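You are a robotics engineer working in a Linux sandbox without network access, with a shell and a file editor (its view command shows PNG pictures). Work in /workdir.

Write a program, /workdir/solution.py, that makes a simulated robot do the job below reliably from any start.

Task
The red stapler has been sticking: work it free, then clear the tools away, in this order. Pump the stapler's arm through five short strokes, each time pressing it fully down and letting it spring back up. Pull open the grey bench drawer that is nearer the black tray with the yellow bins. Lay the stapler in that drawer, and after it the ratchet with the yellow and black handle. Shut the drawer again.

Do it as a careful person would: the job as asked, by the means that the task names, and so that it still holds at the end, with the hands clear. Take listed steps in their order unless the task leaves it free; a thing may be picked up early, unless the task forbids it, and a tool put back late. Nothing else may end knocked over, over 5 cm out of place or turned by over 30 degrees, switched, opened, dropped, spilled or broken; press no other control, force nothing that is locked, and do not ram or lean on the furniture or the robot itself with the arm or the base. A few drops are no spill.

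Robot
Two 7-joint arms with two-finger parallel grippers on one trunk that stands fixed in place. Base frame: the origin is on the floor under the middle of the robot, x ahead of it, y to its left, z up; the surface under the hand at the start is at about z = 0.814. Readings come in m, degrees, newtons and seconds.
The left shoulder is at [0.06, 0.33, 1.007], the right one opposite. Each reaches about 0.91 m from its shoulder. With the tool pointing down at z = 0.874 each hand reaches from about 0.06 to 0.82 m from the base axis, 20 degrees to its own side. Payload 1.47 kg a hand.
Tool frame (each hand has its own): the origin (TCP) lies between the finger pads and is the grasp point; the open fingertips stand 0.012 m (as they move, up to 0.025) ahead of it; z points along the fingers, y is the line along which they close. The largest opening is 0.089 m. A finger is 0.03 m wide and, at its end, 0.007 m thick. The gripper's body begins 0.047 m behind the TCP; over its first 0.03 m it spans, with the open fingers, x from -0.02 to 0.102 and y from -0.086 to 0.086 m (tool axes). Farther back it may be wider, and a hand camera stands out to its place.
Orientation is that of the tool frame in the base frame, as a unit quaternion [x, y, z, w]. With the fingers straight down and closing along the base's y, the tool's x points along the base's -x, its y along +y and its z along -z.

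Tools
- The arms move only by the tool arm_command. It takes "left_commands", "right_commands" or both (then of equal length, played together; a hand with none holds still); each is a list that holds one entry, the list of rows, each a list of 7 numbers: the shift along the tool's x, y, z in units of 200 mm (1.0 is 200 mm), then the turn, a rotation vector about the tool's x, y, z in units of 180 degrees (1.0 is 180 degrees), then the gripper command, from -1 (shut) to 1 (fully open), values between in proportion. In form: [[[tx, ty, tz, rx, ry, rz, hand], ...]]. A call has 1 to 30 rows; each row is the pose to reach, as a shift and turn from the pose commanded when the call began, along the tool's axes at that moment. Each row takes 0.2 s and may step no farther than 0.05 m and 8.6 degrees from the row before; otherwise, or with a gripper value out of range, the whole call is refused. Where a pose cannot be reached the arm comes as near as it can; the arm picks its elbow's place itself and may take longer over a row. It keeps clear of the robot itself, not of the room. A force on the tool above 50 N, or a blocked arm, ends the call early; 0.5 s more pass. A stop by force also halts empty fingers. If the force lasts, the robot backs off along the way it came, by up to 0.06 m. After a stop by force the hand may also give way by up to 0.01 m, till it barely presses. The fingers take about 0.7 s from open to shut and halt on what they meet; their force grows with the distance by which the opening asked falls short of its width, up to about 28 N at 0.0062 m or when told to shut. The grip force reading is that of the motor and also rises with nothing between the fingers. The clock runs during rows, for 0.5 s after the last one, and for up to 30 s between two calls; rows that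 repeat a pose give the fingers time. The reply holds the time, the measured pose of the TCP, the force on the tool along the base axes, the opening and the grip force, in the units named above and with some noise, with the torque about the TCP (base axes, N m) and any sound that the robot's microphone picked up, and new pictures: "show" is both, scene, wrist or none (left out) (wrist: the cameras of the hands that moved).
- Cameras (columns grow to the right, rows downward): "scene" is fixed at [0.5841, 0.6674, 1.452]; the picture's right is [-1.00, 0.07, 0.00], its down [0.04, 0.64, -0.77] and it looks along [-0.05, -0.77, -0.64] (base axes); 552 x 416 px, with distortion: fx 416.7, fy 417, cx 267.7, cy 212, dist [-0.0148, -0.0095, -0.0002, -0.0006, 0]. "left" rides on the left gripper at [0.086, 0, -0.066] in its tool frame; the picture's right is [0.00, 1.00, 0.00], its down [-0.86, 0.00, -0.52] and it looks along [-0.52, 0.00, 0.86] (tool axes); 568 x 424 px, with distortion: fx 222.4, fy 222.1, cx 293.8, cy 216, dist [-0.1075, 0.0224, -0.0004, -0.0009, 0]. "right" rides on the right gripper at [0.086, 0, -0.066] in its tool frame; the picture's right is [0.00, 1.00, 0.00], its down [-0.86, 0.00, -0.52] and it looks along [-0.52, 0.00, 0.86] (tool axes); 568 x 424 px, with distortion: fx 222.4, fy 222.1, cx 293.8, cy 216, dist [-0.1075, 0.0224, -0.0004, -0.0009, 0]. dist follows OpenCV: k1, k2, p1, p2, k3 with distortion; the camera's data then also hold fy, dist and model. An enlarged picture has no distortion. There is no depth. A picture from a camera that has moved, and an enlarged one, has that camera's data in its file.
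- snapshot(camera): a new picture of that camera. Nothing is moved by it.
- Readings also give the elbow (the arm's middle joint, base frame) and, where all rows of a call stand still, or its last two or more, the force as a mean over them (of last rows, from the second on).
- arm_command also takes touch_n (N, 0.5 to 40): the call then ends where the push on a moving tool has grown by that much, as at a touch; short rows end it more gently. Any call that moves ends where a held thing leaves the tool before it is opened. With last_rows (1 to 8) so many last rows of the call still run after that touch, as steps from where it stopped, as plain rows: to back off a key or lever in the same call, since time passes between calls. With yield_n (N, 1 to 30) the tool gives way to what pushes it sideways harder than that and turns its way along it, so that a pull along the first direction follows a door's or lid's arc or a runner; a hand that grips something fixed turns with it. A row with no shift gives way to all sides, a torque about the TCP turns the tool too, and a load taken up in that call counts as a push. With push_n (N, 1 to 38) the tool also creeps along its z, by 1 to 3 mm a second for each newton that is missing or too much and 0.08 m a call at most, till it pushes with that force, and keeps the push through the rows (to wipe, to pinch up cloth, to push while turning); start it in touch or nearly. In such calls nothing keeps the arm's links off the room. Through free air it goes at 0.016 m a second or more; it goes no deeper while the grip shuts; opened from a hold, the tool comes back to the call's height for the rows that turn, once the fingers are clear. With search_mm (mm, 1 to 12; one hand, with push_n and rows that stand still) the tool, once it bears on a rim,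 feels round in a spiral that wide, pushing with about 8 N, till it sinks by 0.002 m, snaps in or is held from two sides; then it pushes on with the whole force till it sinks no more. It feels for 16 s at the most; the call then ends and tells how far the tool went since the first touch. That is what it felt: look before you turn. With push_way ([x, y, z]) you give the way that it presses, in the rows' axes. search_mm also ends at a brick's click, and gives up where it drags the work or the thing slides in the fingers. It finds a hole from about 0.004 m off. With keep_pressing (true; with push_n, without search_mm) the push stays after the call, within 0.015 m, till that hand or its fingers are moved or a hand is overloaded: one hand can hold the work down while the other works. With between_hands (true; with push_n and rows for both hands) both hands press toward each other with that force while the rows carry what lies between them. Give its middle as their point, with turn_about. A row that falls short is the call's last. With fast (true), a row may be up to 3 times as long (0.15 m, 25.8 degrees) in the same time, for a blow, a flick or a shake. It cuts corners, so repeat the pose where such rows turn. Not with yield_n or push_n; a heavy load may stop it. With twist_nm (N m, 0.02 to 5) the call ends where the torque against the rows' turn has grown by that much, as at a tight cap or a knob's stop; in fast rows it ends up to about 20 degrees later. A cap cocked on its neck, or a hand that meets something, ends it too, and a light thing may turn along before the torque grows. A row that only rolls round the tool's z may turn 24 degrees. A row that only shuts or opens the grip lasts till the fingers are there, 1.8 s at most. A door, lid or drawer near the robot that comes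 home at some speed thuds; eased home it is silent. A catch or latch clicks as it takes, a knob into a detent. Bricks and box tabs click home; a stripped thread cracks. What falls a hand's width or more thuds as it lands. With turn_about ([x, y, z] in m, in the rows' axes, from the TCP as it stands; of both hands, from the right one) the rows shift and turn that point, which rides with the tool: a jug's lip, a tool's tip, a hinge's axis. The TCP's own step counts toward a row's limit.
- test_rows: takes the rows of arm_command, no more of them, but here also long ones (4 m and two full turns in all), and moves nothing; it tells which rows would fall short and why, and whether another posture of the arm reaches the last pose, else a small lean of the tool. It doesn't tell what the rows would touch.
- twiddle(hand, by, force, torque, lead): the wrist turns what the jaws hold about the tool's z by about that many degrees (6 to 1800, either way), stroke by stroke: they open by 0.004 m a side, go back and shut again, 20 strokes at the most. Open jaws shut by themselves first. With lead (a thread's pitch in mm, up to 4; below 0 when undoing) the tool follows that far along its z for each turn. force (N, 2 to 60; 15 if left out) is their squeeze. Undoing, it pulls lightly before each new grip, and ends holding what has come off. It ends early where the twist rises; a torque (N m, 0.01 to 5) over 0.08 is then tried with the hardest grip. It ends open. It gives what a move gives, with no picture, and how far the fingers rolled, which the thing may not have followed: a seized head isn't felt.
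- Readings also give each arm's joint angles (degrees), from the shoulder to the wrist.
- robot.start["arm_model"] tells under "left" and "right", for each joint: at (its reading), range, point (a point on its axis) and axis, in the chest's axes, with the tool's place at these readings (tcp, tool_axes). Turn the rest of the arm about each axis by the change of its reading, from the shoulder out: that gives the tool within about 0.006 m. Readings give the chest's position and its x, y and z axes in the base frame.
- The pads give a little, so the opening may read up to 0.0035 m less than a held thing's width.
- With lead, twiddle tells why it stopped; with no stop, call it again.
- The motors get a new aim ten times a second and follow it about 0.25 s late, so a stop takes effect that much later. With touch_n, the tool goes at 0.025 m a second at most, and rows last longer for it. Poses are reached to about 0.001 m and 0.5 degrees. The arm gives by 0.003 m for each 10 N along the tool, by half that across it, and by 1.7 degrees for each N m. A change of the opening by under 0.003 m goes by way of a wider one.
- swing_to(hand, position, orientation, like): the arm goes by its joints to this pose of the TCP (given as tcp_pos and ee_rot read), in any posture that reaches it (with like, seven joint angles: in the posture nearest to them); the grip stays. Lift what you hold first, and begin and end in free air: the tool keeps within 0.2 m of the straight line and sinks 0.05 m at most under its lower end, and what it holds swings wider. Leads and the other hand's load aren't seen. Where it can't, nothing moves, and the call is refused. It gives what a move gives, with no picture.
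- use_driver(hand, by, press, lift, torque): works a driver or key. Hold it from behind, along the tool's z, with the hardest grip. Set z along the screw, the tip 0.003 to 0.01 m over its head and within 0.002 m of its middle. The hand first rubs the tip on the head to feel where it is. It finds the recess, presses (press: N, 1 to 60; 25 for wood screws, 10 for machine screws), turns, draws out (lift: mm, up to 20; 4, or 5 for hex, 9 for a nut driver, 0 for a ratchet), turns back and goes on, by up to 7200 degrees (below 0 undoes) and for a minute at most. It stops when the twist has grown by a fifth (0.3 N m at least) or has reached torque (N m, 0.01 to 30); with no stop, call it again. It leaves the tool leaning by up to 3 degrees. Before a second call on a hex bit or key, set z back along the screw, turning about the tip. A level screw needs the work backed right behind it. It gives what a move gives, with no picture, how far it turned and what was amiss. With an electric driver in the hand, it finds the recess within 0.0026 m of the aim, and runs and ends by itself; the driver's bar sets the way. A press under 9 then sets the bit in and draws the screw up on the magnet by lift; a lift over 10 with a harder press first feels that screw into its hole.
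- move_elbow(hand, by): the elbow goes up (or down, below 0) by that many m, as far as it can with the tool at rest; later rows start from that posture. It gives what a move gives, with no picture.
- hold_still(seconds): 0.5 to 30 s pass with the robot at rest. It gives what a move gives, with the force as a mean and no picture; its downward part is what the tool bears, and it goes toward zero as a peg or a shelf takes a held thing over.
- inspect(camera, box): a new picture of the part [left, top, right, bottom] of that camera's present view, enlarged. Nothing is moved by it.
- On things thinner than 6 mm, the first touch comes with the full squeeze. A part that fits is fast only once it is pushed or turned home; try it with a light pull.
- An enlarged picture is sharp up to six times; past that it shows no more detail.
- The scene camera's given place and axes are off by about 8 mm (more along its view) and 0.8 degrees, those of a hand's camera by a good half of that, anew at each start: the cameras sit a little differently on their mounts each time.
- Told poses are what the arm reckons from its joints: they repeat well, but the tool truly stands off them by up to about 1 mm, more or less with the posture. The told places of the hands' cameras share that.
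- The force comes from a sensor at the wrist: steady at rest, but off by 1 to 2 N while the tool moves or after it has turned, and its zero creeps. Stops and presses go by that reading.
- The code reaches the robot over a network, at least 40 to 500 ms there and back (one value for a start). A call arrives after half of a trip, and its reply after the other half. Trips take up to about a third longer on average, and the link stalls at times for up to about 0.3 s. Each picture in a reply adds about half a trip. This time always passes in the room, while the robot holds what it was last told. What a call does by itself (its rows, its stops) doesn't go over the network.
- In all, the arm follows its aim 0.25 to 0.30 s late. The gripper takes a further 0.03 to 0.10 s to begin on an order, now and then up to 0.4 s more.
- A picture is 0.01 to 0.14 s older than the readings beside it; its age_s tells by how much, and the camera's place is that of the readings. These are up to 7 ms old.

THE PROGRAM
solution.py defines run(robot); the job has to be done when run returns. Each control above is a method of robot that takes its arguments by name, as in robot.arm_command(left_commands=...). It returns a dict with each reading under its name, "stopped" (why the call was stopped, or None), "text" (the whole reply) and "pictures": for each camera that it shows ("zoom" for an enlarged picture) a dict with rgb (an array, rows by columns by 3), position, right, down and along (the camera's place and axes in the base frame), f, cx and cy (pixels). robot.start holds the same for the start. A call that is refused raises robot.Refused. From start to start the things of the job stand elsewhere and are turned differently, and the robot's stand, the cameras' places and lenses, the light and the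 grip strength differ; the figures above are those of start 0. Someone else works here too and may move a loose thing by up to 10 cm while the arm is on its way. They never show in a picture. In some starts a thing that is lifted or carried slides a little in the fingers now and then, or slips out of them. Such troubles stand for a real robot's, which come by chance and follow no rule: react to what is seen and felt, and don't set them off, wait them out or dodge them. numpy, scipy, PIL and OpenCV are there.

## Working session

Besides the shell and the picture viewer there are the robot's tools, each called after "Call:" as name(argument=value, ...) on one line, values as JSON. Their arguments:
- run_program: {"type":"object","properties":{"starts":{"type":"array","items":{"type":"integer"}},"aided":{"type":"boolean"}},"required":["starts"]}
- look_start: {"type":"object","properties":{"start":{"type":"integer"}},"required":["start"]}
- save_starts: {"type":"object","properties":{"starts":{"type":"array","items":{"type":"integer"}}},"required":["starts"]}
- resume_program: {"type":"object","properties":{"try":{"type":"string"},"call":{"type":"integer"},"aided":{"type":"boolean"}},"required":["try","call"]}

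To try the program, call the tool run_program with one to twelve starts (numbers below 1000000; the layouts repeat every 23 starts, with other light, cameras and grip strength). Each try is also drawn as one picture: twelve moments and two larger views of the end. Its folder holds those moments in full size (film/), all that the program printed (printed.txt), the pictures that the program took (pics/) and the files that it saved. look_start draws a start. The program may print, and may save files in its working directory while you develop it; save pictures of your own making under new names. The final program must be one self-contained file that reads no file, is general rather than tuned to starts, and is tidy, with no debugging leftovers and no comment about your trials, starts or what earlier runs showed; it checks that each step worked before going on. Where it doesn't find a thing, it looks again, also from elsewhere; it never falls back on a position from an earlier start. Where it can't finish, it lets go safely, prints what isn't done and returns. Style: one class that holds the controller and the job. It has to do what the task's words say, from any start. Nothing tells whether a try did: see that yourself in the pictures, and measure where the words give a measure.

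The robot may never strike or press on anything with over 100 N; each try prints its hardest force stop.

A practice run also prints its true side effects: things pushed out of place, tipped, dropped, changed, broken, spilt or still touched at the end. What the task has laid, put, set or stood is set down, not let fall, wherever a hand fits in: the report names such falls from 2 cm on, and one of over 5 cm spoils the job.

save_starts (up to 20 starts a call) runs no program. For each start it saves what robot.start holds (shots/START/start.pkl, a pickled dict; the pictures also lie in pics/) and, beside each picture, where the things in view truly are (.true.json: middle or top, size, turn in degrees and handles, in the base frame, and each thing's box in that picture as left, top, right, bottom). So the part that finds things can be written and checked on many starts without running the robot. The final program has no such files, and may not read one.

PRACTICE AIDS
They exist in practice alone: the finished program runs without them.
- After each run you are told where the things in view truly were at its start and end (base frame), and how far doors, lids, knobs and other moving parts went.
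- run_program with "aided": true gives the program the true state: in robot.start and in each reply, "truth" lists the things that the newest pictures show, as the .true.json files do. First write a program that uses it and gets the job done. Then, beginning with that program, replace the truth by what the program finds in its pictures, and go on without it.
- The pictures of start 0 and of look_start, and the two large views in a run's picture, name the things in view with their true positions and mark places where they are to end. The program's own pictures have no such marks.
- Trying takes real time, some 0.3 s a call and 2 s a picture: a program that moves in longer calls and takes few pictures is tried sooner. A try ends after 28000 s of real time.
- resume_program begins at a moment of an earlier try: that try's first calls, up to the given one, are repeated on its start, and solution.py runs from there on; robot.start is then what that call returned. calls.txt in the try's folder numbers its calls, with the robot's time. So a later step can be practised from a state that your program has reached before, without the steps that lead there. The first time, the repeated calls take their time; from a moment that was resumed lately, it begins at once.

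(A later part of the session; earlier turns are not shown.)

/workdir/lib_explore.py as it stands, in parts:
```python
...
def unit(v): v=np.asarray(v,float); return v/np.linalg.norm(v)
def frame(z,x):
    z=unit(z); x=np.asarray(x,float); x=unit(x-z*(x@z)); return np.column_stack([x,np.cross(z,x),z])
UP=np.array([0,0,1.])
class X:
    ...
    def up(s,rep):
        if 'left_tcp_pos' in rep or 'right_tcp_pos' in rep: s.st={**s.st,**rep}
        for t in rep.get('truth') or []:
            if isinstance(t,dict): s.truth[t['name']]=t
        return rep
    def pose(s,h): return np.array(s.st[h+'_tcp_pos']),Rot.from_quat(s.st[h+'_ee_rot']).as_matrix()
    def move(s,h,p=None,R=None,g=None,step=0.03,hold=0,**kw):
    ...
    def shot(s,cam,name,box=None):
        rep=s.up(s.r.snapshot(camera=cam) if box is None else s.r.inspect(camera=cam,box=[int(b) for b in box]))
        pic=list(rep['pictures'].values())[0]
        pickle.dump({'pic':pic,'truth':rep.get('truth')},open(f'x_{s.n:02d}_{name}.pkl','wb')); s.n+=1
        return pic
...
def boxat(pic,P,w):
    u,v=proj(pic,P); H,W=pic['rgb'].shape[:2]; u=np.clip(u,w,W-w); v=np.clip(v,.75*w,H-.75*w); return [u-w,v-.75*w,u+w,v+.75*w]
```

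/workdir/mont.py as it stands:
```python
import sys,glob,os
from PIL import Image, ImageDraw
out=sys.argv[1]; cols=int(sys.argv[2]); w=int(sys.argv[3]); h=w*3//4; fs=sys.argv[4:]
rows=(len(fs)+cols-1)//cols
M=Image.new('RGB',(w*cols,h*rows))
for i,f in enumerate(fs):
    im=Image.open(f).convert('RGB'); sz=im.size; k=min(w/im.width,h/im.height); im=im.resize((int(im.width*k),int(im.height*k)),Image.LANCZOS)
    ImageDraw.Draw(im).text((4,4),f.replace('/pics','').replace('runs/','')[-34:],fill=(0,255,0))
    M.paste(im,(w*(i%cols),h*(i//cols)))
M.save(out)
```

View /workdir/pics/a.png

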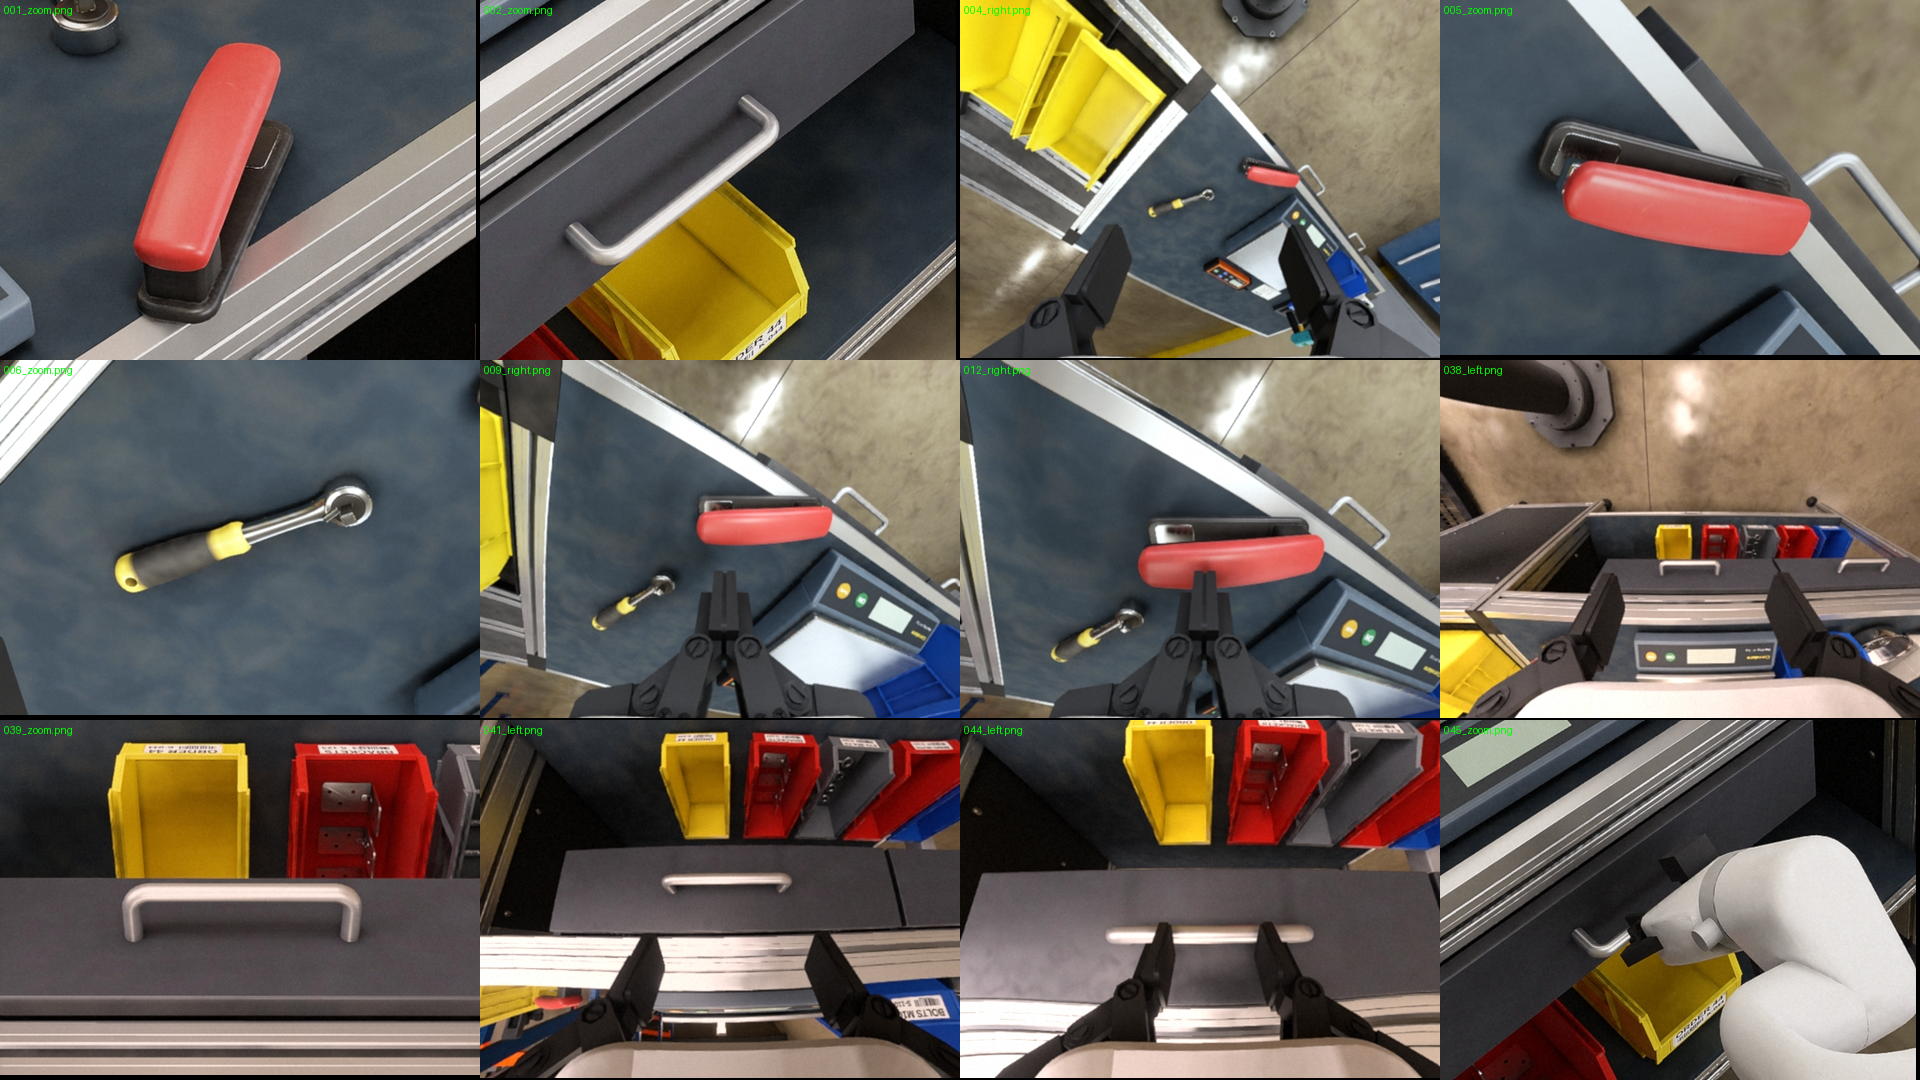

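```bash
cd /workdir; cat >> lib_explore.py <<'E'
def fk(model,q):
    q=np.atleast_2d(q); N=len(q); dq=np.radians(q-model['at'])
    R=np.tile(np.eye(3),(N,1,1)); t=np.tile([0,0,1.007],(N,1)); P=[];A=[]
    for i in range(7):
        p=np.array(model['point'][i]); a=unit(model['axis'][i])
        P.append(R@p+t); A.append(R@a)
        R=R@Rot.from_rotvec(dq[:,i:i+1]*a).as_matrix(); t=P[-1]-R@p
    return np.stack(P,1),np.stack(A,1),R@np.array(model['tcp'])+t,R@np.array(model['tool_axes']).T
def ik(model,p,R):
    rg=np.array(model['range']); sg=np.sign(model['axis'][0][2]); sh=np.array(model['point'][0])
    az=np.degrees(np.arctan2(p[1]-sh[1],p[0]-sh[0]))*sg
    q=np.array([[az,20,0,100,q5,60,q7] for q5 in(-70,0,70) for q7 in(-110,0,110)],float)
    for it in range(80):
        P,A,t,T=fk(model,q)
        e=np.c_[p-t,0.3*Rot.from_matrix(R@T.transpose(0,2,1)).as_rotvec()]
        J=np.concatenate([np.cross(A,t[:,None]-P),0.3*A],2).transpose(0,2,1); J[:,:,2]=0
        d=(J.transpose(0,2,1)@np.linalg.solve(J@J.transpose(0,2,1)+4e-4*np.eye(6),e[...,None]))[...,0]
        d*=np.minimum(1,0.3/np.abs(d).max(1,keepdims=True).clip(1e-9))
        q=np.clip(q+np.degrees(d),rg[:,0]+3,rg[:,1]-3)
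    err=np.linalg.norm(e,axis=1); c=err*1e5+np.abs(q[:,4])+0.3*np.abs(q[:,6])+200*(q[:,5]<0); k=c.argmin()
    return q[k],err[k]
def swing(x,h,p,R):
    q,e=ik(x.r.start['arm_model'][h],np.asarray(p,float),R)
    try: rep=x.up(x.r.swing_to(hand=h,position=[float(v) for v in p],orientation=Rot.from_matrix(R).as_quat().tolist(),like=q.tolist()))
    except x.r.Refused as ex: print('REFUSED',ex,q,e); return
    print('swing',h,'t',rep['t'],np.array(rep[h+'_tcp_pos'])-p,'q',rep[h+'_joint angles'],'plan',q.round(0),'%.4f'%e,rep['stopped'])
E
cat lib_explore.py > solution.py; cat >> solution.py <<'E'
def run(robot):
    x=X(robot)
    T=x.truth
    def stap():
        S=np.array(T['stapler']['centre']); Hs=np.array(T['stapler arm']['handles'][0]); piv=np.array(T['stapler arm']['pivot'])
        a=unit((Hs-piv)*[1,1,0]); return S,Hs,a,np.cross(UP,a)
    H=np.array(T['right bench drawer']['handles'][0]); n=unit(T['right bench drawer']['axis']); u=np.cross(n,UP)
    sc=robot.start['pictures']['scene']
    # gripper silhouettes
    P=np.array([0.5,0.05,1.0]); v=unit(P+UP*0.1-sc['position']); z=unit(-UP-v*(-UP@v))
    swing(x,'left',P,frame(z,np.cross(v,z)))
    def sil(name):
        pic=x.shot('scene',name,boxat(sc,P-z*0.13,130)); print(name,x.st['left_tcp_pos'],x.st['left_ee_rot'],x.st['left_grip_width'])
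    sil('g_side')
    x.move('left',g=-1,hold=2); sil('g_side_shut')
    swing(x,'left',P,frame(z,-v)); sil('g_front_shut')
    x.move('left',g=0.35,hold=2); sil('g_front_60')
    x.move('left',g=1,hold=2); sil('g_front_open')
    swing(x,'left',[0.4,0.4,1.1],frame(-UP,[1,0,0]))
    t=np.radians(31); swing(x,'right',[0.62,-0.3,1.2],frame([np.sin(t),0,-np.cos(t)],[1,0,0]))
    x.shot('right','over')
    for k in range(3):
        S,Hs,a,side=stap(); Rp=frame(-UP,side if side[0]>0 else -side)
        x.move('right',Hs+UP*0.04,Rp,g=-1,hold=5)
        x.shot('right','pre_press')
        if np.linalg.norm(stap()[0]-S)<0.003 and k: break
    rep=x.move('right',Hs+UP*0.0,Rp,step=0.003,touch_n=2)
    for k in range(26):
        rep=x.up(robot.arm_command(right_commands=[[[0,0,0.01,0,0,0,-1]]*3]))
        print(k,rep['right_tcp_pos'],rep['right_force'],rep['stopped'],[l for l in rep['text'].split('\n') if 'ound' in l or 'heard' in l])
        if abs(rep['right_force'][2])>36 or rep['stopped']: break
    x.shot('right','pressed'); x.shot('scene','sc_pressed',boxat(sc,S,46)); print(T['stapler arm']['now'],T['stapler'])
    x.up(robot.arm_command(right_commands=[[[0,0,-0.05*k,0,0,0,-1] for k in range(1,10)]]))
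    x.move('right',[0.5,-0.35,1.15],Rp,g=1)
    # handle
    swing(x,'left',H+n*0.08+UP*0.3,frame(-UP*np.cos(t)-n*np.sin(t),-n))
    pic=x.shot('left','handle_far'); x.shot('left','handle_far_z',boxat(pic,H,140))
    t=np.radians(50); z=-UP*np.cos(t)-n*np.sin(t); Rh=frame(z,u)
    swing(x,'left',H-z*0.1,Rh)
    x.move('left',g=0.0,hold=2)
    pic=x.shot('left','handle_near')
    x.move('left',H,Rh,step=0.01,touch_n=6)
    x.shot('left','handle_at'); x.shot('scene','handle_at_sc',boxat(sc,H,100))
    rep=x.move('left',g=-1,hold=2)
    p,_=x.pose('left')
    for d in (0.01,0.03,0.1,0.2,0.3):
        rep=x.move('left',p+n*d,Rh,step=0.01)
    x.shot('scene','open_sc'); print(T['right bench drawer'])
    x.move('left',g=0.0,hold=2)
    p,_=x.pose('left')
    x.move('left',p-z*0.06,Rh)
    t=np.radians(31)
    swing(x,'left',H+n*0.1+UP*0.25,frame(-UP*np.cos(t)-n*np.sin(t),-n))
    x.move('left',g=1,hold=2)
    x.shot('left','inside')
    x.move('left',H+n*0.25+UP*0.2+u*0.15)
    x.shot('left','inside2')
    swing(x,'left',[0.3,0.6,1.1],frame(-UP,[1,0,0]))
    x.shot('scene','end_sc')
    x.move('right',H+n*0.12-u*0.05+UP*0.25,frame(-UP,u),g=-1)
    x.shot('right','inside3')
    x.move('right',H+n*0.12-u*0.05+UP*0.05)
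    x.move('right',H+n*0.12-u*0.05-UP*0.1,step=0.005,touch_n=3)
    x.shot('right','inside4'); x.shot('scene','in_sc')
    x.move('right',H+n*0.12-u*0.05+UP*0.25)
E
```

```text
(no output)
```

Call:
run_program(starts=[0], aided=true)

```text
start 0: the program ran to its end; ended at 106 s after 73 calls; force stops 0; side effects: none; picture: runs/004_start0/film.png
truly, at the start (base frame, m): stapler arm middle [0.636, -0.138, 0.867], turned to -0.0 degrees (shut 0.0, open 9.0); right bench drawer middle [0.875, -0.053, 0.679], slid to 0.0 (shut 0.0, open 0.36); stapler middle [0.636, -0.139, 0.842], turned 75.0 degrees; ratchet middle [0.738, -0.373, 0.842], turned 112.0 degrees; parts bin middle [0.378, -0.638, 0.877], turned -134.0 degrees; parts bin middle [0.497, -0.521, 0.877], turned -135.0 degrees
truly, at the end (base frame, m): stapler arm middle [0.638, -0.136, 0.867], turned to -0.0 degrees (shut 0.0, open 9.0); right bench drawer middle [0.673, 0.148, 0.679], slid to 0.2849 (shut 0.0, open 0.36); stapler middle [0.638, -0.138, 0.842], turned 76.0 degrees; bench drawer2 top [0.738, 0.084, 0.649], turned -135.0 degrees; ratchet middle [0.738, -0.373, 0.842], turned 112.0 degrees; pliers middle [0.588, 0.062, 0.657], turned -131.0 degrees; hex key middle [0.523, 0.129, 0.651], turned -135.0 degrees; scale power key middle [0.787, -0.023, 0.869], slid to -0.0 (shut 0.0, open 0.002); tare key middle [0.758, -0.051, 0.869], slid to -0.0 (shut 0.0, open 0.002); cross screwdriver middle [0.722, 0.227, 0.664], turned -138.0 degrees; spanner middle [0.678, 0.285, 0.653], turned -132.0 degrees; parts scale middle [0.912, -0.042, 0.863], turned -135.0 degrees; bolt middle [1.036, 0.177, 0.839], turned 21.0 degrees; bolt middle [1.053, 0.145, 0.839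], turned -134.0 degrees
truly, parts that move: stapler arm turns from 0 (shut) to 9 (open) degrees: -0 at the start, -0 to 9 on the way, -0 at the end; right bench drawer slides from 0 (shut) to 360 (open) mm: 0 at the start, 0 to 300.1 on the way, 284.9 at the end; tare key slides from 0 (shut) to 2 (open) mm: -0 at the start, -0 to -0 on the way, -0 at the end; scale power key slides from 0 (shut) to 2 (open) mm: -0 at the start, -0 to -0 on the way, -0 at the end; remote power key slides from 0 (shut) to 2 (open) mm: -0 at the start, -0 to -0 on the way, -0 at the end; down key slides from 0 (shut) to 2 (open) mm: -0 at the start, -0 to -0 on the way, -0 at the end; lift key slides from 0 (shut) to 2 (open) mm: -0 at the start, -0 to -0 on the way, -0 at the end; come key slides from 0 (shut) to 2 (open) mm: -0 at the start, -0 to -0 on the way, -0 at the end
, 21.8, -41.4] None
left t 72.0 p [0.7274 0.0944 0.7004] err [ 0.0011 -0.0012  0.    ] 0.3 F [4.1, -2.2, 0.7] w 0.0115 27.9 q [17.2, 56.8, 0.5, 85.8, 113.2, 22.4, -43.4] None
left t 73.2 p [0.7121 0.1095 0.7003] err [-0.0001 -0.0002 -0.0001] 0.1 F [3.8, -2.2, 1.2] w 0.0115 27.6 q [16.1, 54.0, 0.4, 90.7, 115.6, 23.9, -47.2] None
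left t 75.5 p [0.662  0.1595 0.7005] err [-0.0007  0.0003  0.0001] 0.3 F [3.6, -2.2, 0.1] w 0.0115 28.1 q [12.4, 46.0, -1.1, 105.6, 120.9, 29.9, -56.9] None
left t 78.1 p [0.5924 0.2289 0.7005] err [ 0.0004 -0.001   0.0001] 0.2 F [3.4, -3.1, 0.0] w 0.0115 27.6 q [6.9, 37.4, -4.2, 122.8, 121.9, 38.8, -66.1] None
left t 81.0 p [0.5211 0.3005 0.7006] err [-0.0002 -0.0001  0.0002] 0.2 F [1.6, -2.9, 2.1] w 0.0115 27.6 q [0.1, 31.4, -9.1, 136.1, 116.1, 47.2, -72.1] None
{'name': 'right bench drawer', 'centre': [0.663, 0.159, 0.679], 'handles': [[0.521, 0.301, 0.7]], 'moves': 'slides', 'axis': [-0.71, 0.71, 0.0], 'now': 0.3001, 'shut_open': [0.0, 0.36]}
left t 82.8 p [0.5204 0.3027 0.7001] err [-0.0007  0.0022 -0.0005] 0.7 F [0.2, -0.3, 0.0] w 0.044 0.0 q [0.0, 31.4, -9.4, 136.2, 115.9, 47.4, -72.8] None
left t 83.8 p [0.4876 0.335  0.7382] err [-0.0003 -0.0002 -0.0005] 0.3 F [0.3, -0.1, -0.2] w 0.044 0.1 q [-3.2, 21.7, -12.8, 143.8, 107.3, 48.4, -69.5] None
swing left t 86.3 [ 0.0002 -0.0005  0.0007] q [12.8, 15.6, -0.1, 109.7, 31.4, 31.8, -56.1] plan [ 13.  16.   0. 110.  32.  32. -56.] 0.0000 None
left t 88.2 p [0.6623 0.1594 0.9503] err [-0.0002  0.0002 -0.0004] 0.0 F [0.2, -0.2, 0.2] w 0.0888 0.0 q [12.8, 15.6, -0.1, 109.8, 31.5, 31.8, -56.1] None
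left t 90.6 p [0.662  0.3716 0.8991] err [-0.0003 -0.0002 -0.0009] 0.2 F [0.2, -0.2, 0.5] w 0.0888 0.0 q [-7.5, 19.8, -3.1, 109.4, 42.9, 40.3, -86.3] None
swing left t 92.5 [0.     0.0002 0.0001] q [-48.5, -22.6, -0.1, 117.4, 0.2, 84.8, -48.6] plan [-48. -22.   0. 117.  -0.  85. -48.] 0.0000 None
right t 96.9 p [0.6036 0.0983 0.966 ] err [-0.0092 -0.0402  0.016 ] 5.0 F [-0.4, 0.3, -0.7] w 0.0 22.4 q [36.1, 64.2, 13.8, 18.1, -12.7, 97.9, 0.4] None
right t 99.5 p [0.6123 0.1378 0.7497] err [-0.0005 -0.0007 -0.0003] 0.1 F [0.2, 0.7, 0.0] w 0.0 23.2 q [38.0, 76.5, 8.2, 31.2, -8.5, 72.5, 2.4] None
right t 103.0 p [0.6114 0.1366 0.6851] err [-0.0014 -0.0019  0.0851] 0.2 F [-0.1, -0.3, -0.1] w 0.0 22.5 q [39.2, 86.4, 5.0, 23.3, -5.5, 70.0, 1.3] None
right t 106.0 p [0.6102 0.1368 0.8514] err [-0.0026 -0.0017 -0.0986] 0.5 F [0.2, -0.1, 0.1] w 0.0 22.6 q [40.2, 74.8, 1.0, 17.5, -1.1, 86.9, 0.5] None
```

```bash
cd /workdir/runs; ls; cut -c1-210 $(ls -d */ | tail -1)printed.txt | head -62
```

```text
003_start0
004_start0
swing left t 4.4 [0.0006 0.0002 0.0003] q [44.2, 22.4, -0.9, 83.5, -23.3, 92.1, 38.4] plan [ 43.  22.   0.  84. -24.  92.  39.] 0.0000 None
g_side [0.5006, 0.0502, 1.0003] [0.965, -0.066, 0.017, -0.254] 0.0888
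left t 6.4 p [0.4995 0.0502 1.0002] err [-0.0011  0.     -0.0001] 0.0 F [0.7, -0.5, 0.1] w 0.0 22.6 q [44.2, 22.2, -0.9, 83.8, -23.3, 92.0, 38.5] None
g_side_shut [0.4995, 0.0502, 1.0002] [0.965, -0.066, 0.017, -0.254] 0.0
swing left t 9.2 [0.0004 0.     0.0001] q [43.3, 22.4, 0.2, 83.6, -23.7, 92.1, 128.9] plan [ 43.  22.   0.  84. -24.  92. 129.] 0.0000 None
g_front_shut [0.5004, 0.05, 1.0001] [0.727, 0.638, 0.192, -0.167] 0.0
left t 11.2 p [0.5004 0.0499 1.0001] err [ 0.     -0.0001  0.    ] 0.2 F [0.6, -0.4, 0.1] w 0.0605 0.1 q [43.3, 22.4, 0.2, 83.6, -23.6, 92.1, 128.9] None
g_front_60 [0.5004, 0.0499, 1.0001] [0.728, 0.637, 0.192, -0.167] 0.0605
left t 12.8 p [0.5004 0.0499 1.    ] err [ 0.      0.     -0.0001] 0.0 F [0.7, -0.2, 0.3] w 0.0888 0.1 q [43.3, 22.4, 0.2, 83.6, -23.6, 92.1, 128.9] None
g_front_open [0.5004, 0.0499, 1.0] [0.728, 0.637, 0.192, -0.167] 0.0888
swing left t 16.6 [ 0.0001  0.0004 -0.0001] q [-11.0, -25.1, -0.5, 119.4, -0.3, 85.6, -11.5] plan [-12. -25.   0. 119.  -0.  86. -12.] 0.0000 None
swing right t 20.1 [ 0.0005  0.0003 -0.0002] q [-0.3, -5.5, 3.8, 97.0, -1.8, 57.4, 4.2] plan [ 4. -5.  0. 97. -2. 58.  4.] 0.0000 None
right t 24.1 p [ 0.6245 -0.1779  0.9223] err [-0.0015  0.0001  0.0003] 0.2 F [0.0, 1.0, -0.2] w 0.0 21.9 q [10.8, 24.1, 5.2, 92.5, -2.5, 63.4, 31.2] None
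right t 26.1 p [ 0.6266 -0.1781  0.9224] err [ 0.0006 -0.0001  0.0004] 0.2 F [-0.2, 1.0, -0.2] w 0.0 22.5 q [10.8, 24.5, 5.1, 92.0, -2.5, 63.5, 31.2] None
right t 28.4 p [ 0.6268 -0.1783  0.907 ] err [ 0.0008 -0.0003  0.025 ] 0.4 F [0.2, 0.0, 1.4] w 0.0 22.7 q [10.8, 25.6, 5.1, 92.7, -2.4, 62.0, 31.1] stopped in row 8 (right hand): the force on the tool changed b
0 [0.6265, -0.1786, 0.9053] [-0.5, -1.1, 1.9] None []
1 [0.6268, -0.1786, 0.9036] [-0.6, -1.8, 2.7] None []
2 [0.6268, -0.179, 0.9019] [-0.7, -1.2, 3.3] None []
3 [0.6268, -0.1792, 0.9009] [0.1, -2.5, 3.8] None []
4 [0.6272, -0.1791, 0.8991] [-1.1, -2.1, 4.2] None []
5 [0.6269, -0.1792, 0.8973] [-0.4, -2.2, 4.4] None []
6 [0.627, -0.1796, 0.8958] [-0.5, -2.4, 4.7] None []
7 [0.6268, -0.1799, 0.8939] [-0.9, -2.6, 5.9] None ['heard: thud']
8 [0.6268, -0.18, 0.8939] [-2.7, -3.9, 8.6] None []
9 [0.6269, -0.1799, 0.8938] [-3.8, -4.3, 11.1] None []
10 [0.627, -0.1799, 0.8936] [-5.1, -3.4, 13.9] None []
11 [0.6272, -0.1798, 0.8935] [-6.6, -3.9, 17.0] None []
12 [0.6277, -0.1794, 0.8937] [-8.3, -4.3, 19.9] None []
13 [0.6279, -0.1794, 0.8937] [-7.6, -4.7, 22.3] None []
14 [0.6281, -0.1793, 0.8937] [-9.3, -5.0, 25.1] None []
15 [0.6282, -0.1794, 0.8937] [-10.6, -5.5, 28.3] None []
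16 [0.6284, -0.1793, 0.8937] [-9.9, -5.6, 30.4] None []
17 [0.6287, -0.1792, 0.8937] [-11.4, -6.2, 33.1] None []
18 [0.6293, -0.179, 0.8936] [-12.6, -6.4, 36.2] None []
9.0 {'name': 'stapler', 'centre': [0.638, -0.138, 0.842], 'size': [0.15, 0.038, 0.032], 'yaw': 76.0, 'tilt': 0, 'foot_top_z': [0.826, 0.858]}
right t 57.7 p [ 0.4994 -0.3488  1.1508] err [-0.0006  0.0012  0.0008] 0.3 F [0.2, 0.1, -0.4] w 0.0888 0.0 q [0.2, -5.1, -2.3, 92.3, -0.4, 93.0, 12.5] None
swing left t 59.5 [-0.0003 -0.0004 -0.0002] q [12.5, 15.4, 0.5, 102.2, 26.2, 38.4, -49.3] plan [ 13.  15.   0. 102.  26.  38. -49.] 0.0000 None
swing left t 62.4 [-0.0003  0.0005  0.    ] q [13.4, 39.3, 0.2, 105.7, 112.6, 25.7, -46.3] plan [ 14.  39.   0. 106. 113.  26. -46.] 0.0000 None
left t 64.1 p [0.6786 0.1436 0.7647] err [ 0.0001 -0.0001  0.0004] 0.2 F [0.2, -0.4, 0.1] w 0.0448 0.0 q [13.5, 39.2, 0.2, 105.7, 112.5, 25.7, -46.2] None
left t 68.9 p [0.7325 0.0893 0.699 ] err [-0.0005  0.0003 -0.001 ] 0.1 F [-1.5, 0.9, 0.0] w 0.0448 0.0 q [17.7, 58.0, 0.5, 83.9, 111.8, 21.9, -41.9] None
left t 70.9 p [0.7334 0.0885 0.7004] err [ 0.0009 -0.0008  0.0014] 0.3 F [-0.2, -0.2, 2.6] w 0.0115 27.8 q [17.7, 58.0, 0.6, 83.7, 111.7, 21.8, -41.4] None
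left t 72.0 p [0.7274 0.0944 0.7004] err [ 0.0011 -0.0012  0.    ] 0.3 F [4.1, -2.2, 0.7] w 0.0115 27.9 q [17.2, 56.8, 0.5, 85.8, 113.2, 22.4, -43.4] None
left t 73.2 p [0.7121 0.1095 0.7003] err [-0.0001 -0.0002 -0.0001] 0.1 F [3.8, -2.2, 1.2] w 0.0115 27.6 q [16.1, 54.0, 0.4, 90.7, 115.6, 23.9, -47.2] None
left t 75.5 p [0.662  0.1595 0.7005] err [-0.0007  0.0003  0.0001] 0.3 F [3.6, -2.2, 0.1] w 0.0115 28.1 q [12.4, 46.0, -1.1, 105.6, 120.9, 29.9, -56.9] None
left t 78.1 p [0.5924 0.2289 0.7005] err [ 0.0004 -0.001   0.0001] 0.2 F [3.4, -3.1, 0.0] w 0.0115 27.6 q [6.9, 37.4, -4.2, 122.8, 121.9, 38.8, -66.1] None
left t 81.0 p [0.5211 0.3005 0.7006] err [-0.0002 -0.0001  0.0002] 0.2 F [1.6, -2.9, 2.1] w 0.0115 27.6 q [0.1, 31.4, -9.1, 136.1, 116.1, 47.2, -72.1] None
{'name': 'right bench drawer', 'centre': [0.663, 0.159, 0.679], 'handles': [[0.521, 0.301, 0.7]], 'moves': 'slides', 'axis': [-0.71, 0.71, 0.0], 'now': 0.3001, 'shut_open': [0.0, 0.36]}
left t 82.8 p [0.5204 0.3027 0.7001] err [-0.0007  0.0022 -0.0005] 0.7 F [0.2, -0.3, 0.0] w 0.044 0.0 q [0.0, 31.4, -9.4, 136.2, 115.9, 47.4, -72.8] None
left t 83.8 p [0.4876 0.335  0.7382] err [-0.0003 -0.0002 -0.0005] 0.3 F [0.3, -0.1, -0.2] w 0.044 0.1 q [-3.2, 21.7, -12.8, 143.8, 107.3, 48.4, -69.5] None
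swing left t 86.3 [ 0.0002 -0.0005  0.0007] q [12.8, 15.6, -0.1, 109.7, 31.4, 31.8, -56.1] plan [ 13.  16.   0. 110.  32.  32. -56.] 0.0000 None
left t 88.2 p [0.6623 0.1594 0.9503] err [-0.0002  0.0002 -0.0004] 0.0 F [0.2, -0.2, 0.2] w 0.0888 0.0 q [12.8, 15.6, -0.1, 109.8, 31.5, 31.8, -56.1] None
left t 90.6 p [0.662  0.3716 0.8991] err [-0.0003 -0.0002 -0.0009] 0.2 F [0.2, -0.2, 0.5] w 0.0888 0.0 q [-7.5, 19.8, -3.1, 109.4, 42.9, 40.3, -86.3] None
swing left t 92.5 [0.     0.0002 0.0001] q [-48.5, -22.6, -0.1, 117.4, 0.2, 84.8, -48.6] plan [-48. -22.   0. 117.  -0.  85. -48.] 0.0000 None
right t 96.9 p [0.6036 0.0983 0.966 ] err [-0.0092 -0.0402  0.016 ] 5.0 F [-0.4, 0.3, -0.7] w 0.0 22.4 q [36.1, 64.2, 13.8, 18.1, -12.7, 97.9, 0.4] None
right t 99.5 p [0.6123 0.1378 0.7497] err [-0.0005 -0.0007 -0.0003] 0.1 F [0.2, 0.7, 0.0] w 0.0 23.2 q [38.0, 76.5, 8.2, 31.2, -8.5, 72.5, 2.4] None
right t 103.0 p [0.6114 0.1366 0.6851] err [-0.0014 -0.0019  0.0851] 0.2 F [-0.1, -0.3, -0.1] w 0.0 22.5 q [39.2, 86.4, 5.0, 23.3, -5.5, 70.0, 1.3] None
right t 106.0 p [0.6102 0.1368 0.8514] err [-0.0026 -0.0017 -0.0986] 0.5 F [0.2, -0.1, 0.1] w 0.0 22.6 q [40.2, 74.8, 1.0, 17.5, -1.1, 86.9, 0.5] None
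```

```bash
cd /workdir; cat > m2.py <<'E'
import sys,pickle,glob
from PIL import Image
for f in glob.glob(sys.argv[1]+'/x_*.pkl'):
    Image.fromarray(pickle.load(open(f,'rb'))['pic']['rgb']).save(f[:-4]+'.png')
E
python3 m2.py runs/004_start0; cd runs/004_start0; ls x*png | tr '\n' ' '; python3 /workdir/mont.py /workdir/pics/a.png 3 568 x*_over.png x*_handle_far.png x*handle_at_sc.png x*open_sc.png x*inside.png x*inside2.png x*end_sc.png x*inside3.png x*in_sc.png
```

```text
x_00_g_side.png x_01_g_side_shut.png x_02_g_front_shut.png x_03_g_front_60.png x_04_g_front_open.png x_05_over.png x_06_pre_press.png x_07_pre_press.png x_08_pressed.png x_09_sc_pressed.png x_10_handle_far.png x_11_handle_far_z.png x_12_handle_near.png x_13_handle_at.png x_14_handle_at_sc.png x_15_open_sc.png x_16_inside.png x_17_inside2.png x_18_end_sc.png x_19_inside3.png x_20_inside4.png x_21_in_sc.png 
```

View /workdir/pics/a.png

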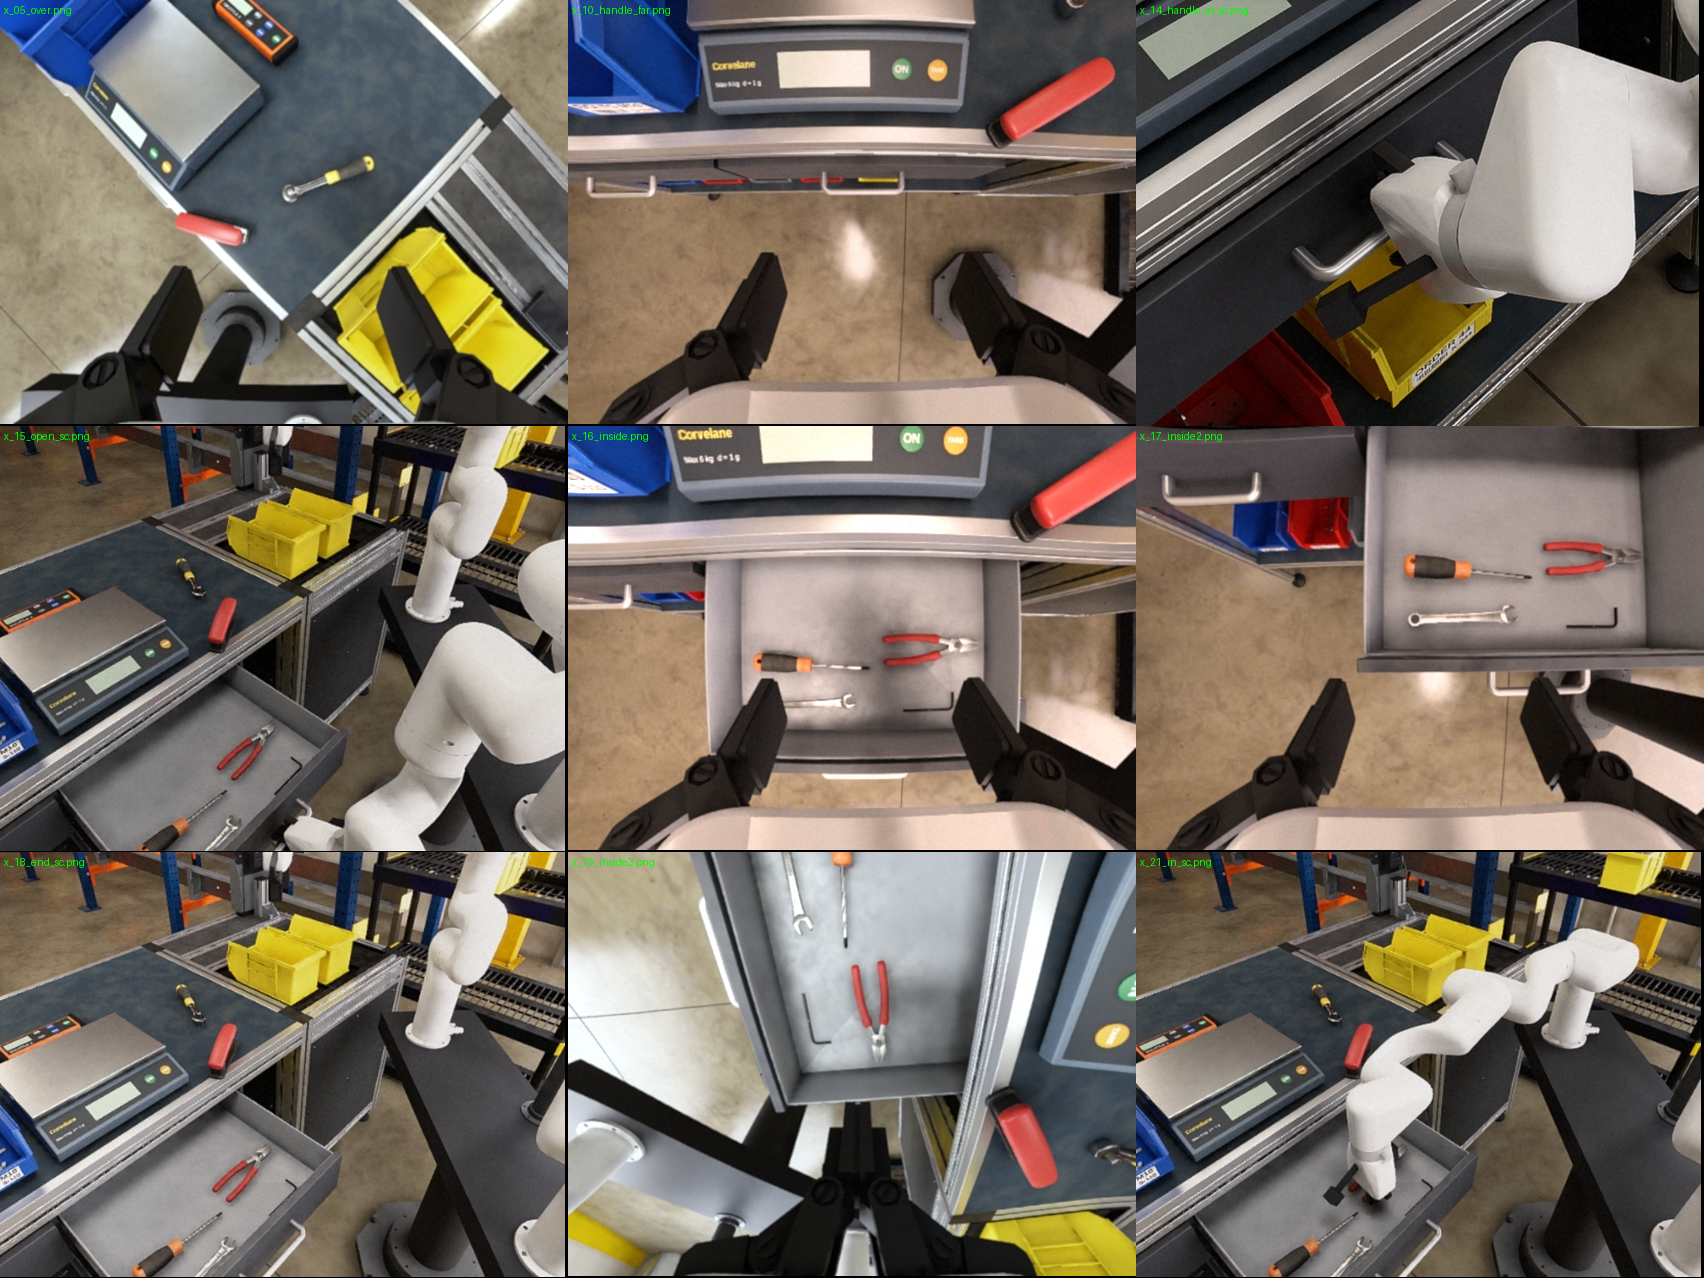

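```bash
cd /workdir; cat > tools.py <<'E'
import numpy as np, pickle, cv2, json
from lib_explore import *
def projd(pic,P):
    d=np.asarray(P,float)-pic['position']; z=d@np.array(pic['along']); x=d@np.array(pic['right'])/z; y=d@np.array(pic['down'])/z
    k=pic.get('dist',np.zeros(5)); r=x*x+y*y; g=1+k[0]*r+k[1]*r*r
    uv=np.stack([pic['f']*(x*g+2*k[2]*x*y+k[3]*(r+2*x*x))+pic['cx'],pic.get('fy',pic['f'])*(y*g+k[2]*(r+2*y*y)+2*k[3]*x*y)+pic['cy']],-1)
    uv[z<0.01]=-100
    return uv
def ortho(pic,o,a,b,ra,rb,res,grid=0.05):
    A,B=np.meshgrid(np.arange(ra[0],ra[1],res),np.arange(rb[0],rb[1],res))
    uv=projd(pic,o+A[...,None]*a+B[...,None]*b).astype(np.float32)
    im=cv2.remap(pic['rgb'],uv[...,0],uv[...,1],cv2.INTER_LINEAR)
    if grid:
        g=im.copy()
        for v in np.arange(np.ceil(ra[0]/grid)*grid,ra[1],grid):
            c=int(round((v-ra[0])/res)); cv2.line(g,(c,0),(c,9999),(0,255,255),1)
        for v in np.arange(np.ceil(rb[0]/grid)*grid,rb[1],grid):
            c=int(round((v-rb[0])/res)); cv2.line(g,(0,c),(9999,c),(0,255,255),1)
        im=cv2.addWeighted(im,0.7,g,0.3,0)
        for v in np.arange(np.ceil(ra[0]/grid)*grid,ra[1],grid): cv2.putText(im,'%d'%round(v*100),(int((v-ra[0])/res)+2,12),0,0.4,(0,255,0),1)
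        for v in np.arange(np.ceil(rb[0]/grid)*grid,rb[1],grid): cv2.putText(im,'%d'%round(v*100),(2,int((v-rb[0])/res)-2),0,0.4,(0,255,0),1)
    return im
def save(f,im): cv2.imwrite(f,np.ascontiguousarray(im[...,::-1]))
def L(f): return pickle.load(open(f,'rb'))
E
cat > t1.py <<'E'
from tools import *
d='runs/004_start0/'
ims=[]
for f,q,ax in [('x_00_g_side',[0.965,-0.066,0.017,-0.254],0),('x_02_g_front_shut',[0.727,0.638,0.192,-0.167],1),('x_03_g_front_60',[0.727,0.638,0.192,-0.167],1),('x_04_g_front_open',[0.727,0.638,0.192,-0.167],1)]:
    R=Rot.from_quat(q).as_matrix(); pic=L(d+f+'.pkl')['pic']; pic['rgb']=(255*(pic['rgb']/255.)**0.7).astype(np.uint8)
    ims.append(ortho(pic,np.array([0.5,0.05,1.0]),R[:,ax],R[:,2],(-0.13,0.15),(-0.30,0.05),0.0006,0.02))
save('pics/a.png',np.hstack(ims))
H=np.array([0.733,0.089,0]); n=unit([-1,1,0]); u=np.cross(n,UP)
for f in ['x_15_open_sc','x_16_inside','x_17_inside2']:
  for t in L(d+f+'.pkl')['truth']:
    c=np.array(t.get('centre',t.get('top',[0,0,0])))-H
    if f=='x_16_inside' or 'drawer' in t['name']: print(t['name'],np.round([c@u,c@n,c[2]],3),{k:v for k,v in t.items() if k in('size','yaw','now','foot_top_z')})
E
python3 t1.py
```

```text
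right bench drawer [0.    0.099 0.679] {'now': 0.3001}
bench drawer2 [0.    0.008 0.649] {'size': [0.454, 0.472], 'yaw': -135.0}
stapler arm [-0.226 -0.092  0.867] {'now': -0.0}
right bench drawer [-0.001  0.084  0.679] {'now': 0.2849}
stapler [-0.228 -0.093  0.842] {'size': [0.15, 0.038, 0.032], 'yaw': 76.0, 'foot_top_z': [0.826, 0.858]}
bench drawer2 [ 0.    -0.007  0.649] {'size': [0.454, 0.472], 'yaw': -135.0}
ratchet [-0.323 -0.33   0.842] {'size': [0.199, 0.034, 0.032], 'yaw': 112.0, 'foot_top_z': [0.826, 0.858]}
scale power key [-0.041 -0.117  0.869] {'now': -0.0}
tare key [-0.081 -0.117  0.869] {'now': -0.0}
cross screwdriver [0.09  0.105 0.664] {'size': [0.204, 0.034, 0.031], 'yaw': -138.0, 'foot_top_z': [0.649, 0.68]}
pliers [-0.122  0.083  0.657] {'size': [0.173, 0.04, 0.016], 'yaw': -131.0, 'foot_top_z': [0.647, 0.666]}
spanner [0.1   0.177 0.653] {'size': [0.174, 0.03, 0.009], 'yaw': -132.0, 'foot_top_z': [0.647, 0.658]}
parts bin [-0.598 -0.264  0.877] {'size': [0.142, 0.269, 0.127], 'yaw': -135.0, 'foot_top_z': [0.814, 0.941]}
hex key [-0.12   0.177  0.651] {'size': [0.095, 0.036, 0.005], 'yaw': -135.0, 'foot_top_z': [0.649, 0.654]}
parts scale [ 0.034 -0.219  0.863] {'size': [0.3, 0.27, 0.074], 'yaw': -135.0, 'foot_top_z': [0.826, 0.9]}
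bolt [ 0.276 -0.152  0.839] {'size': [0.058, 0.02, 0.017], 'yaw': 21.0, 'foot_top_z': [0.83, 0.847]}
bolt [ 0.266 -0.187  0.839] {'size': [0.058, 0.02, 0.017], 'yaw': -134.0, 'foot_top_z': [0.83, 0.847]}
parts bin [-0.765 -0.263  0.877] {'size': [0.142, 0.269, 0.127], 'yaw': -134.0, 'foot_top_z': [0.814, 0.941]}
right bench drawer [-0.001  0.084  0.679] {'now': 0.2849}
bench drawer2 [ 0.    -0.007  0.649] {'size': [0.454, 0.472], 'yaw': -135.0}
```

View /workdir/pics/a.png

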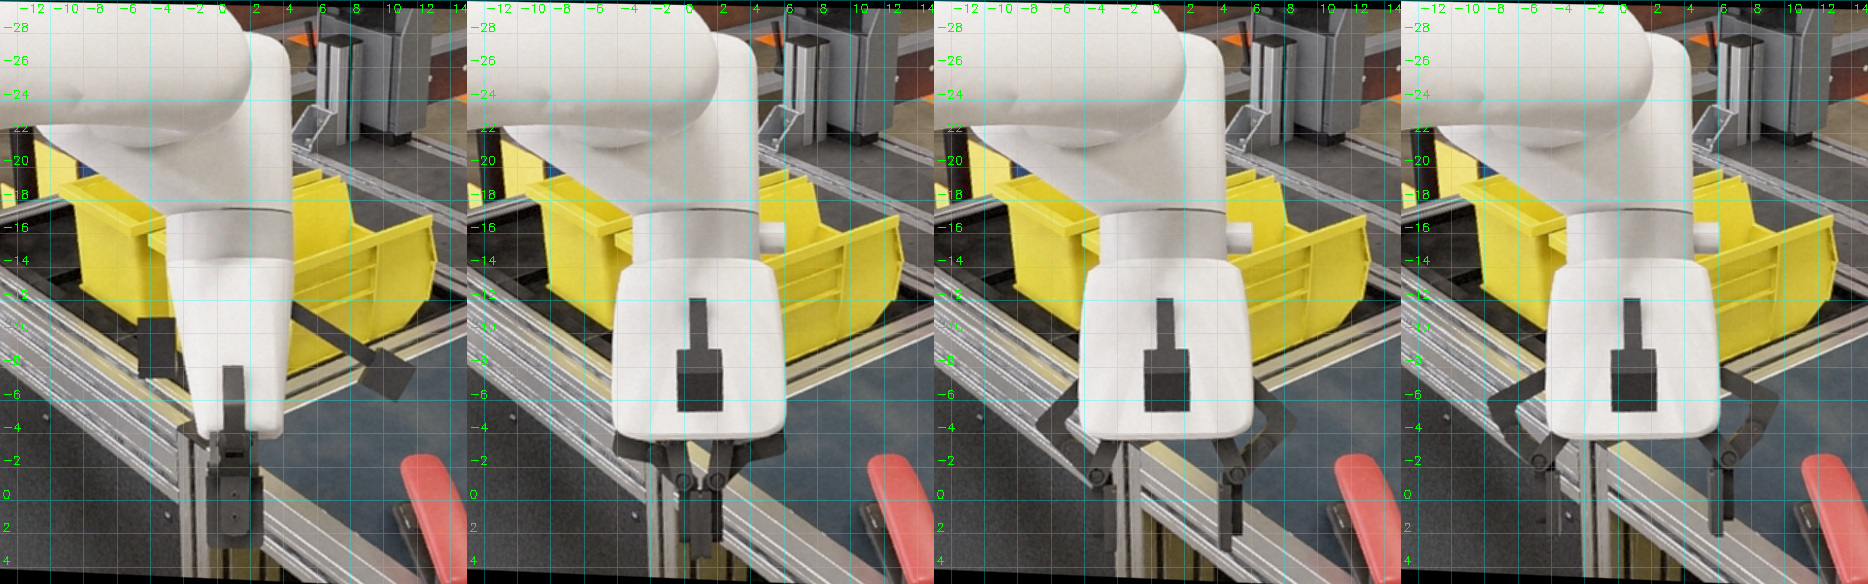

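```bash
cd /workdir; cat > t1.py <<'E'
from tools import *
d='runs/004_start0/'
H=np.array([0.733,0.089,0]); n=unit([-1,1,0]); u=np.cross(n,UP)
P=lambda f,d=d:L(d+f+'.pkl')['pic']
a=ortho(P('x_05_over'),H+UP*0.826,u,n,(-0.9,0.4),(-0.85,0.1),0.0015)
b=ortho(P('x_11_handle_far_z'),H+UP*0.70,u,n,(-0.15,0.15),(-0.1,0.05),0.0005,0.01)
c=ortho(P('x_10_handle_far'),H+UP*0.826,u,n,(-0.15,0.15),(-0.12,0.0),0.0005,0.01)
e=ortho(P('x_10_handle_far','runs/003_start0/'),H-n*0.036,u,-UP,(-0.55,0.45),(-0.86,-0.6),0.001,0.02)
f=ortho(P('x_18_end_sc'),UP*0.74,np.array([0,1,0]),np.array([1,0,0]),(-0.6,0.6),(-0.3,0.4),0.0026)
M=np.zeros((920,1480,3),np.uint8)
def put(im,y,x): M[y:y+im.shape[0],x:x+im.shape[1]]=im
put(a,0,0);put(b,0,875);put(c,310,875);put(e,645,0);put(f,645,1010)
save('pics/a.png',M)
E
python3 t1.py
```

```text
(no output)
```

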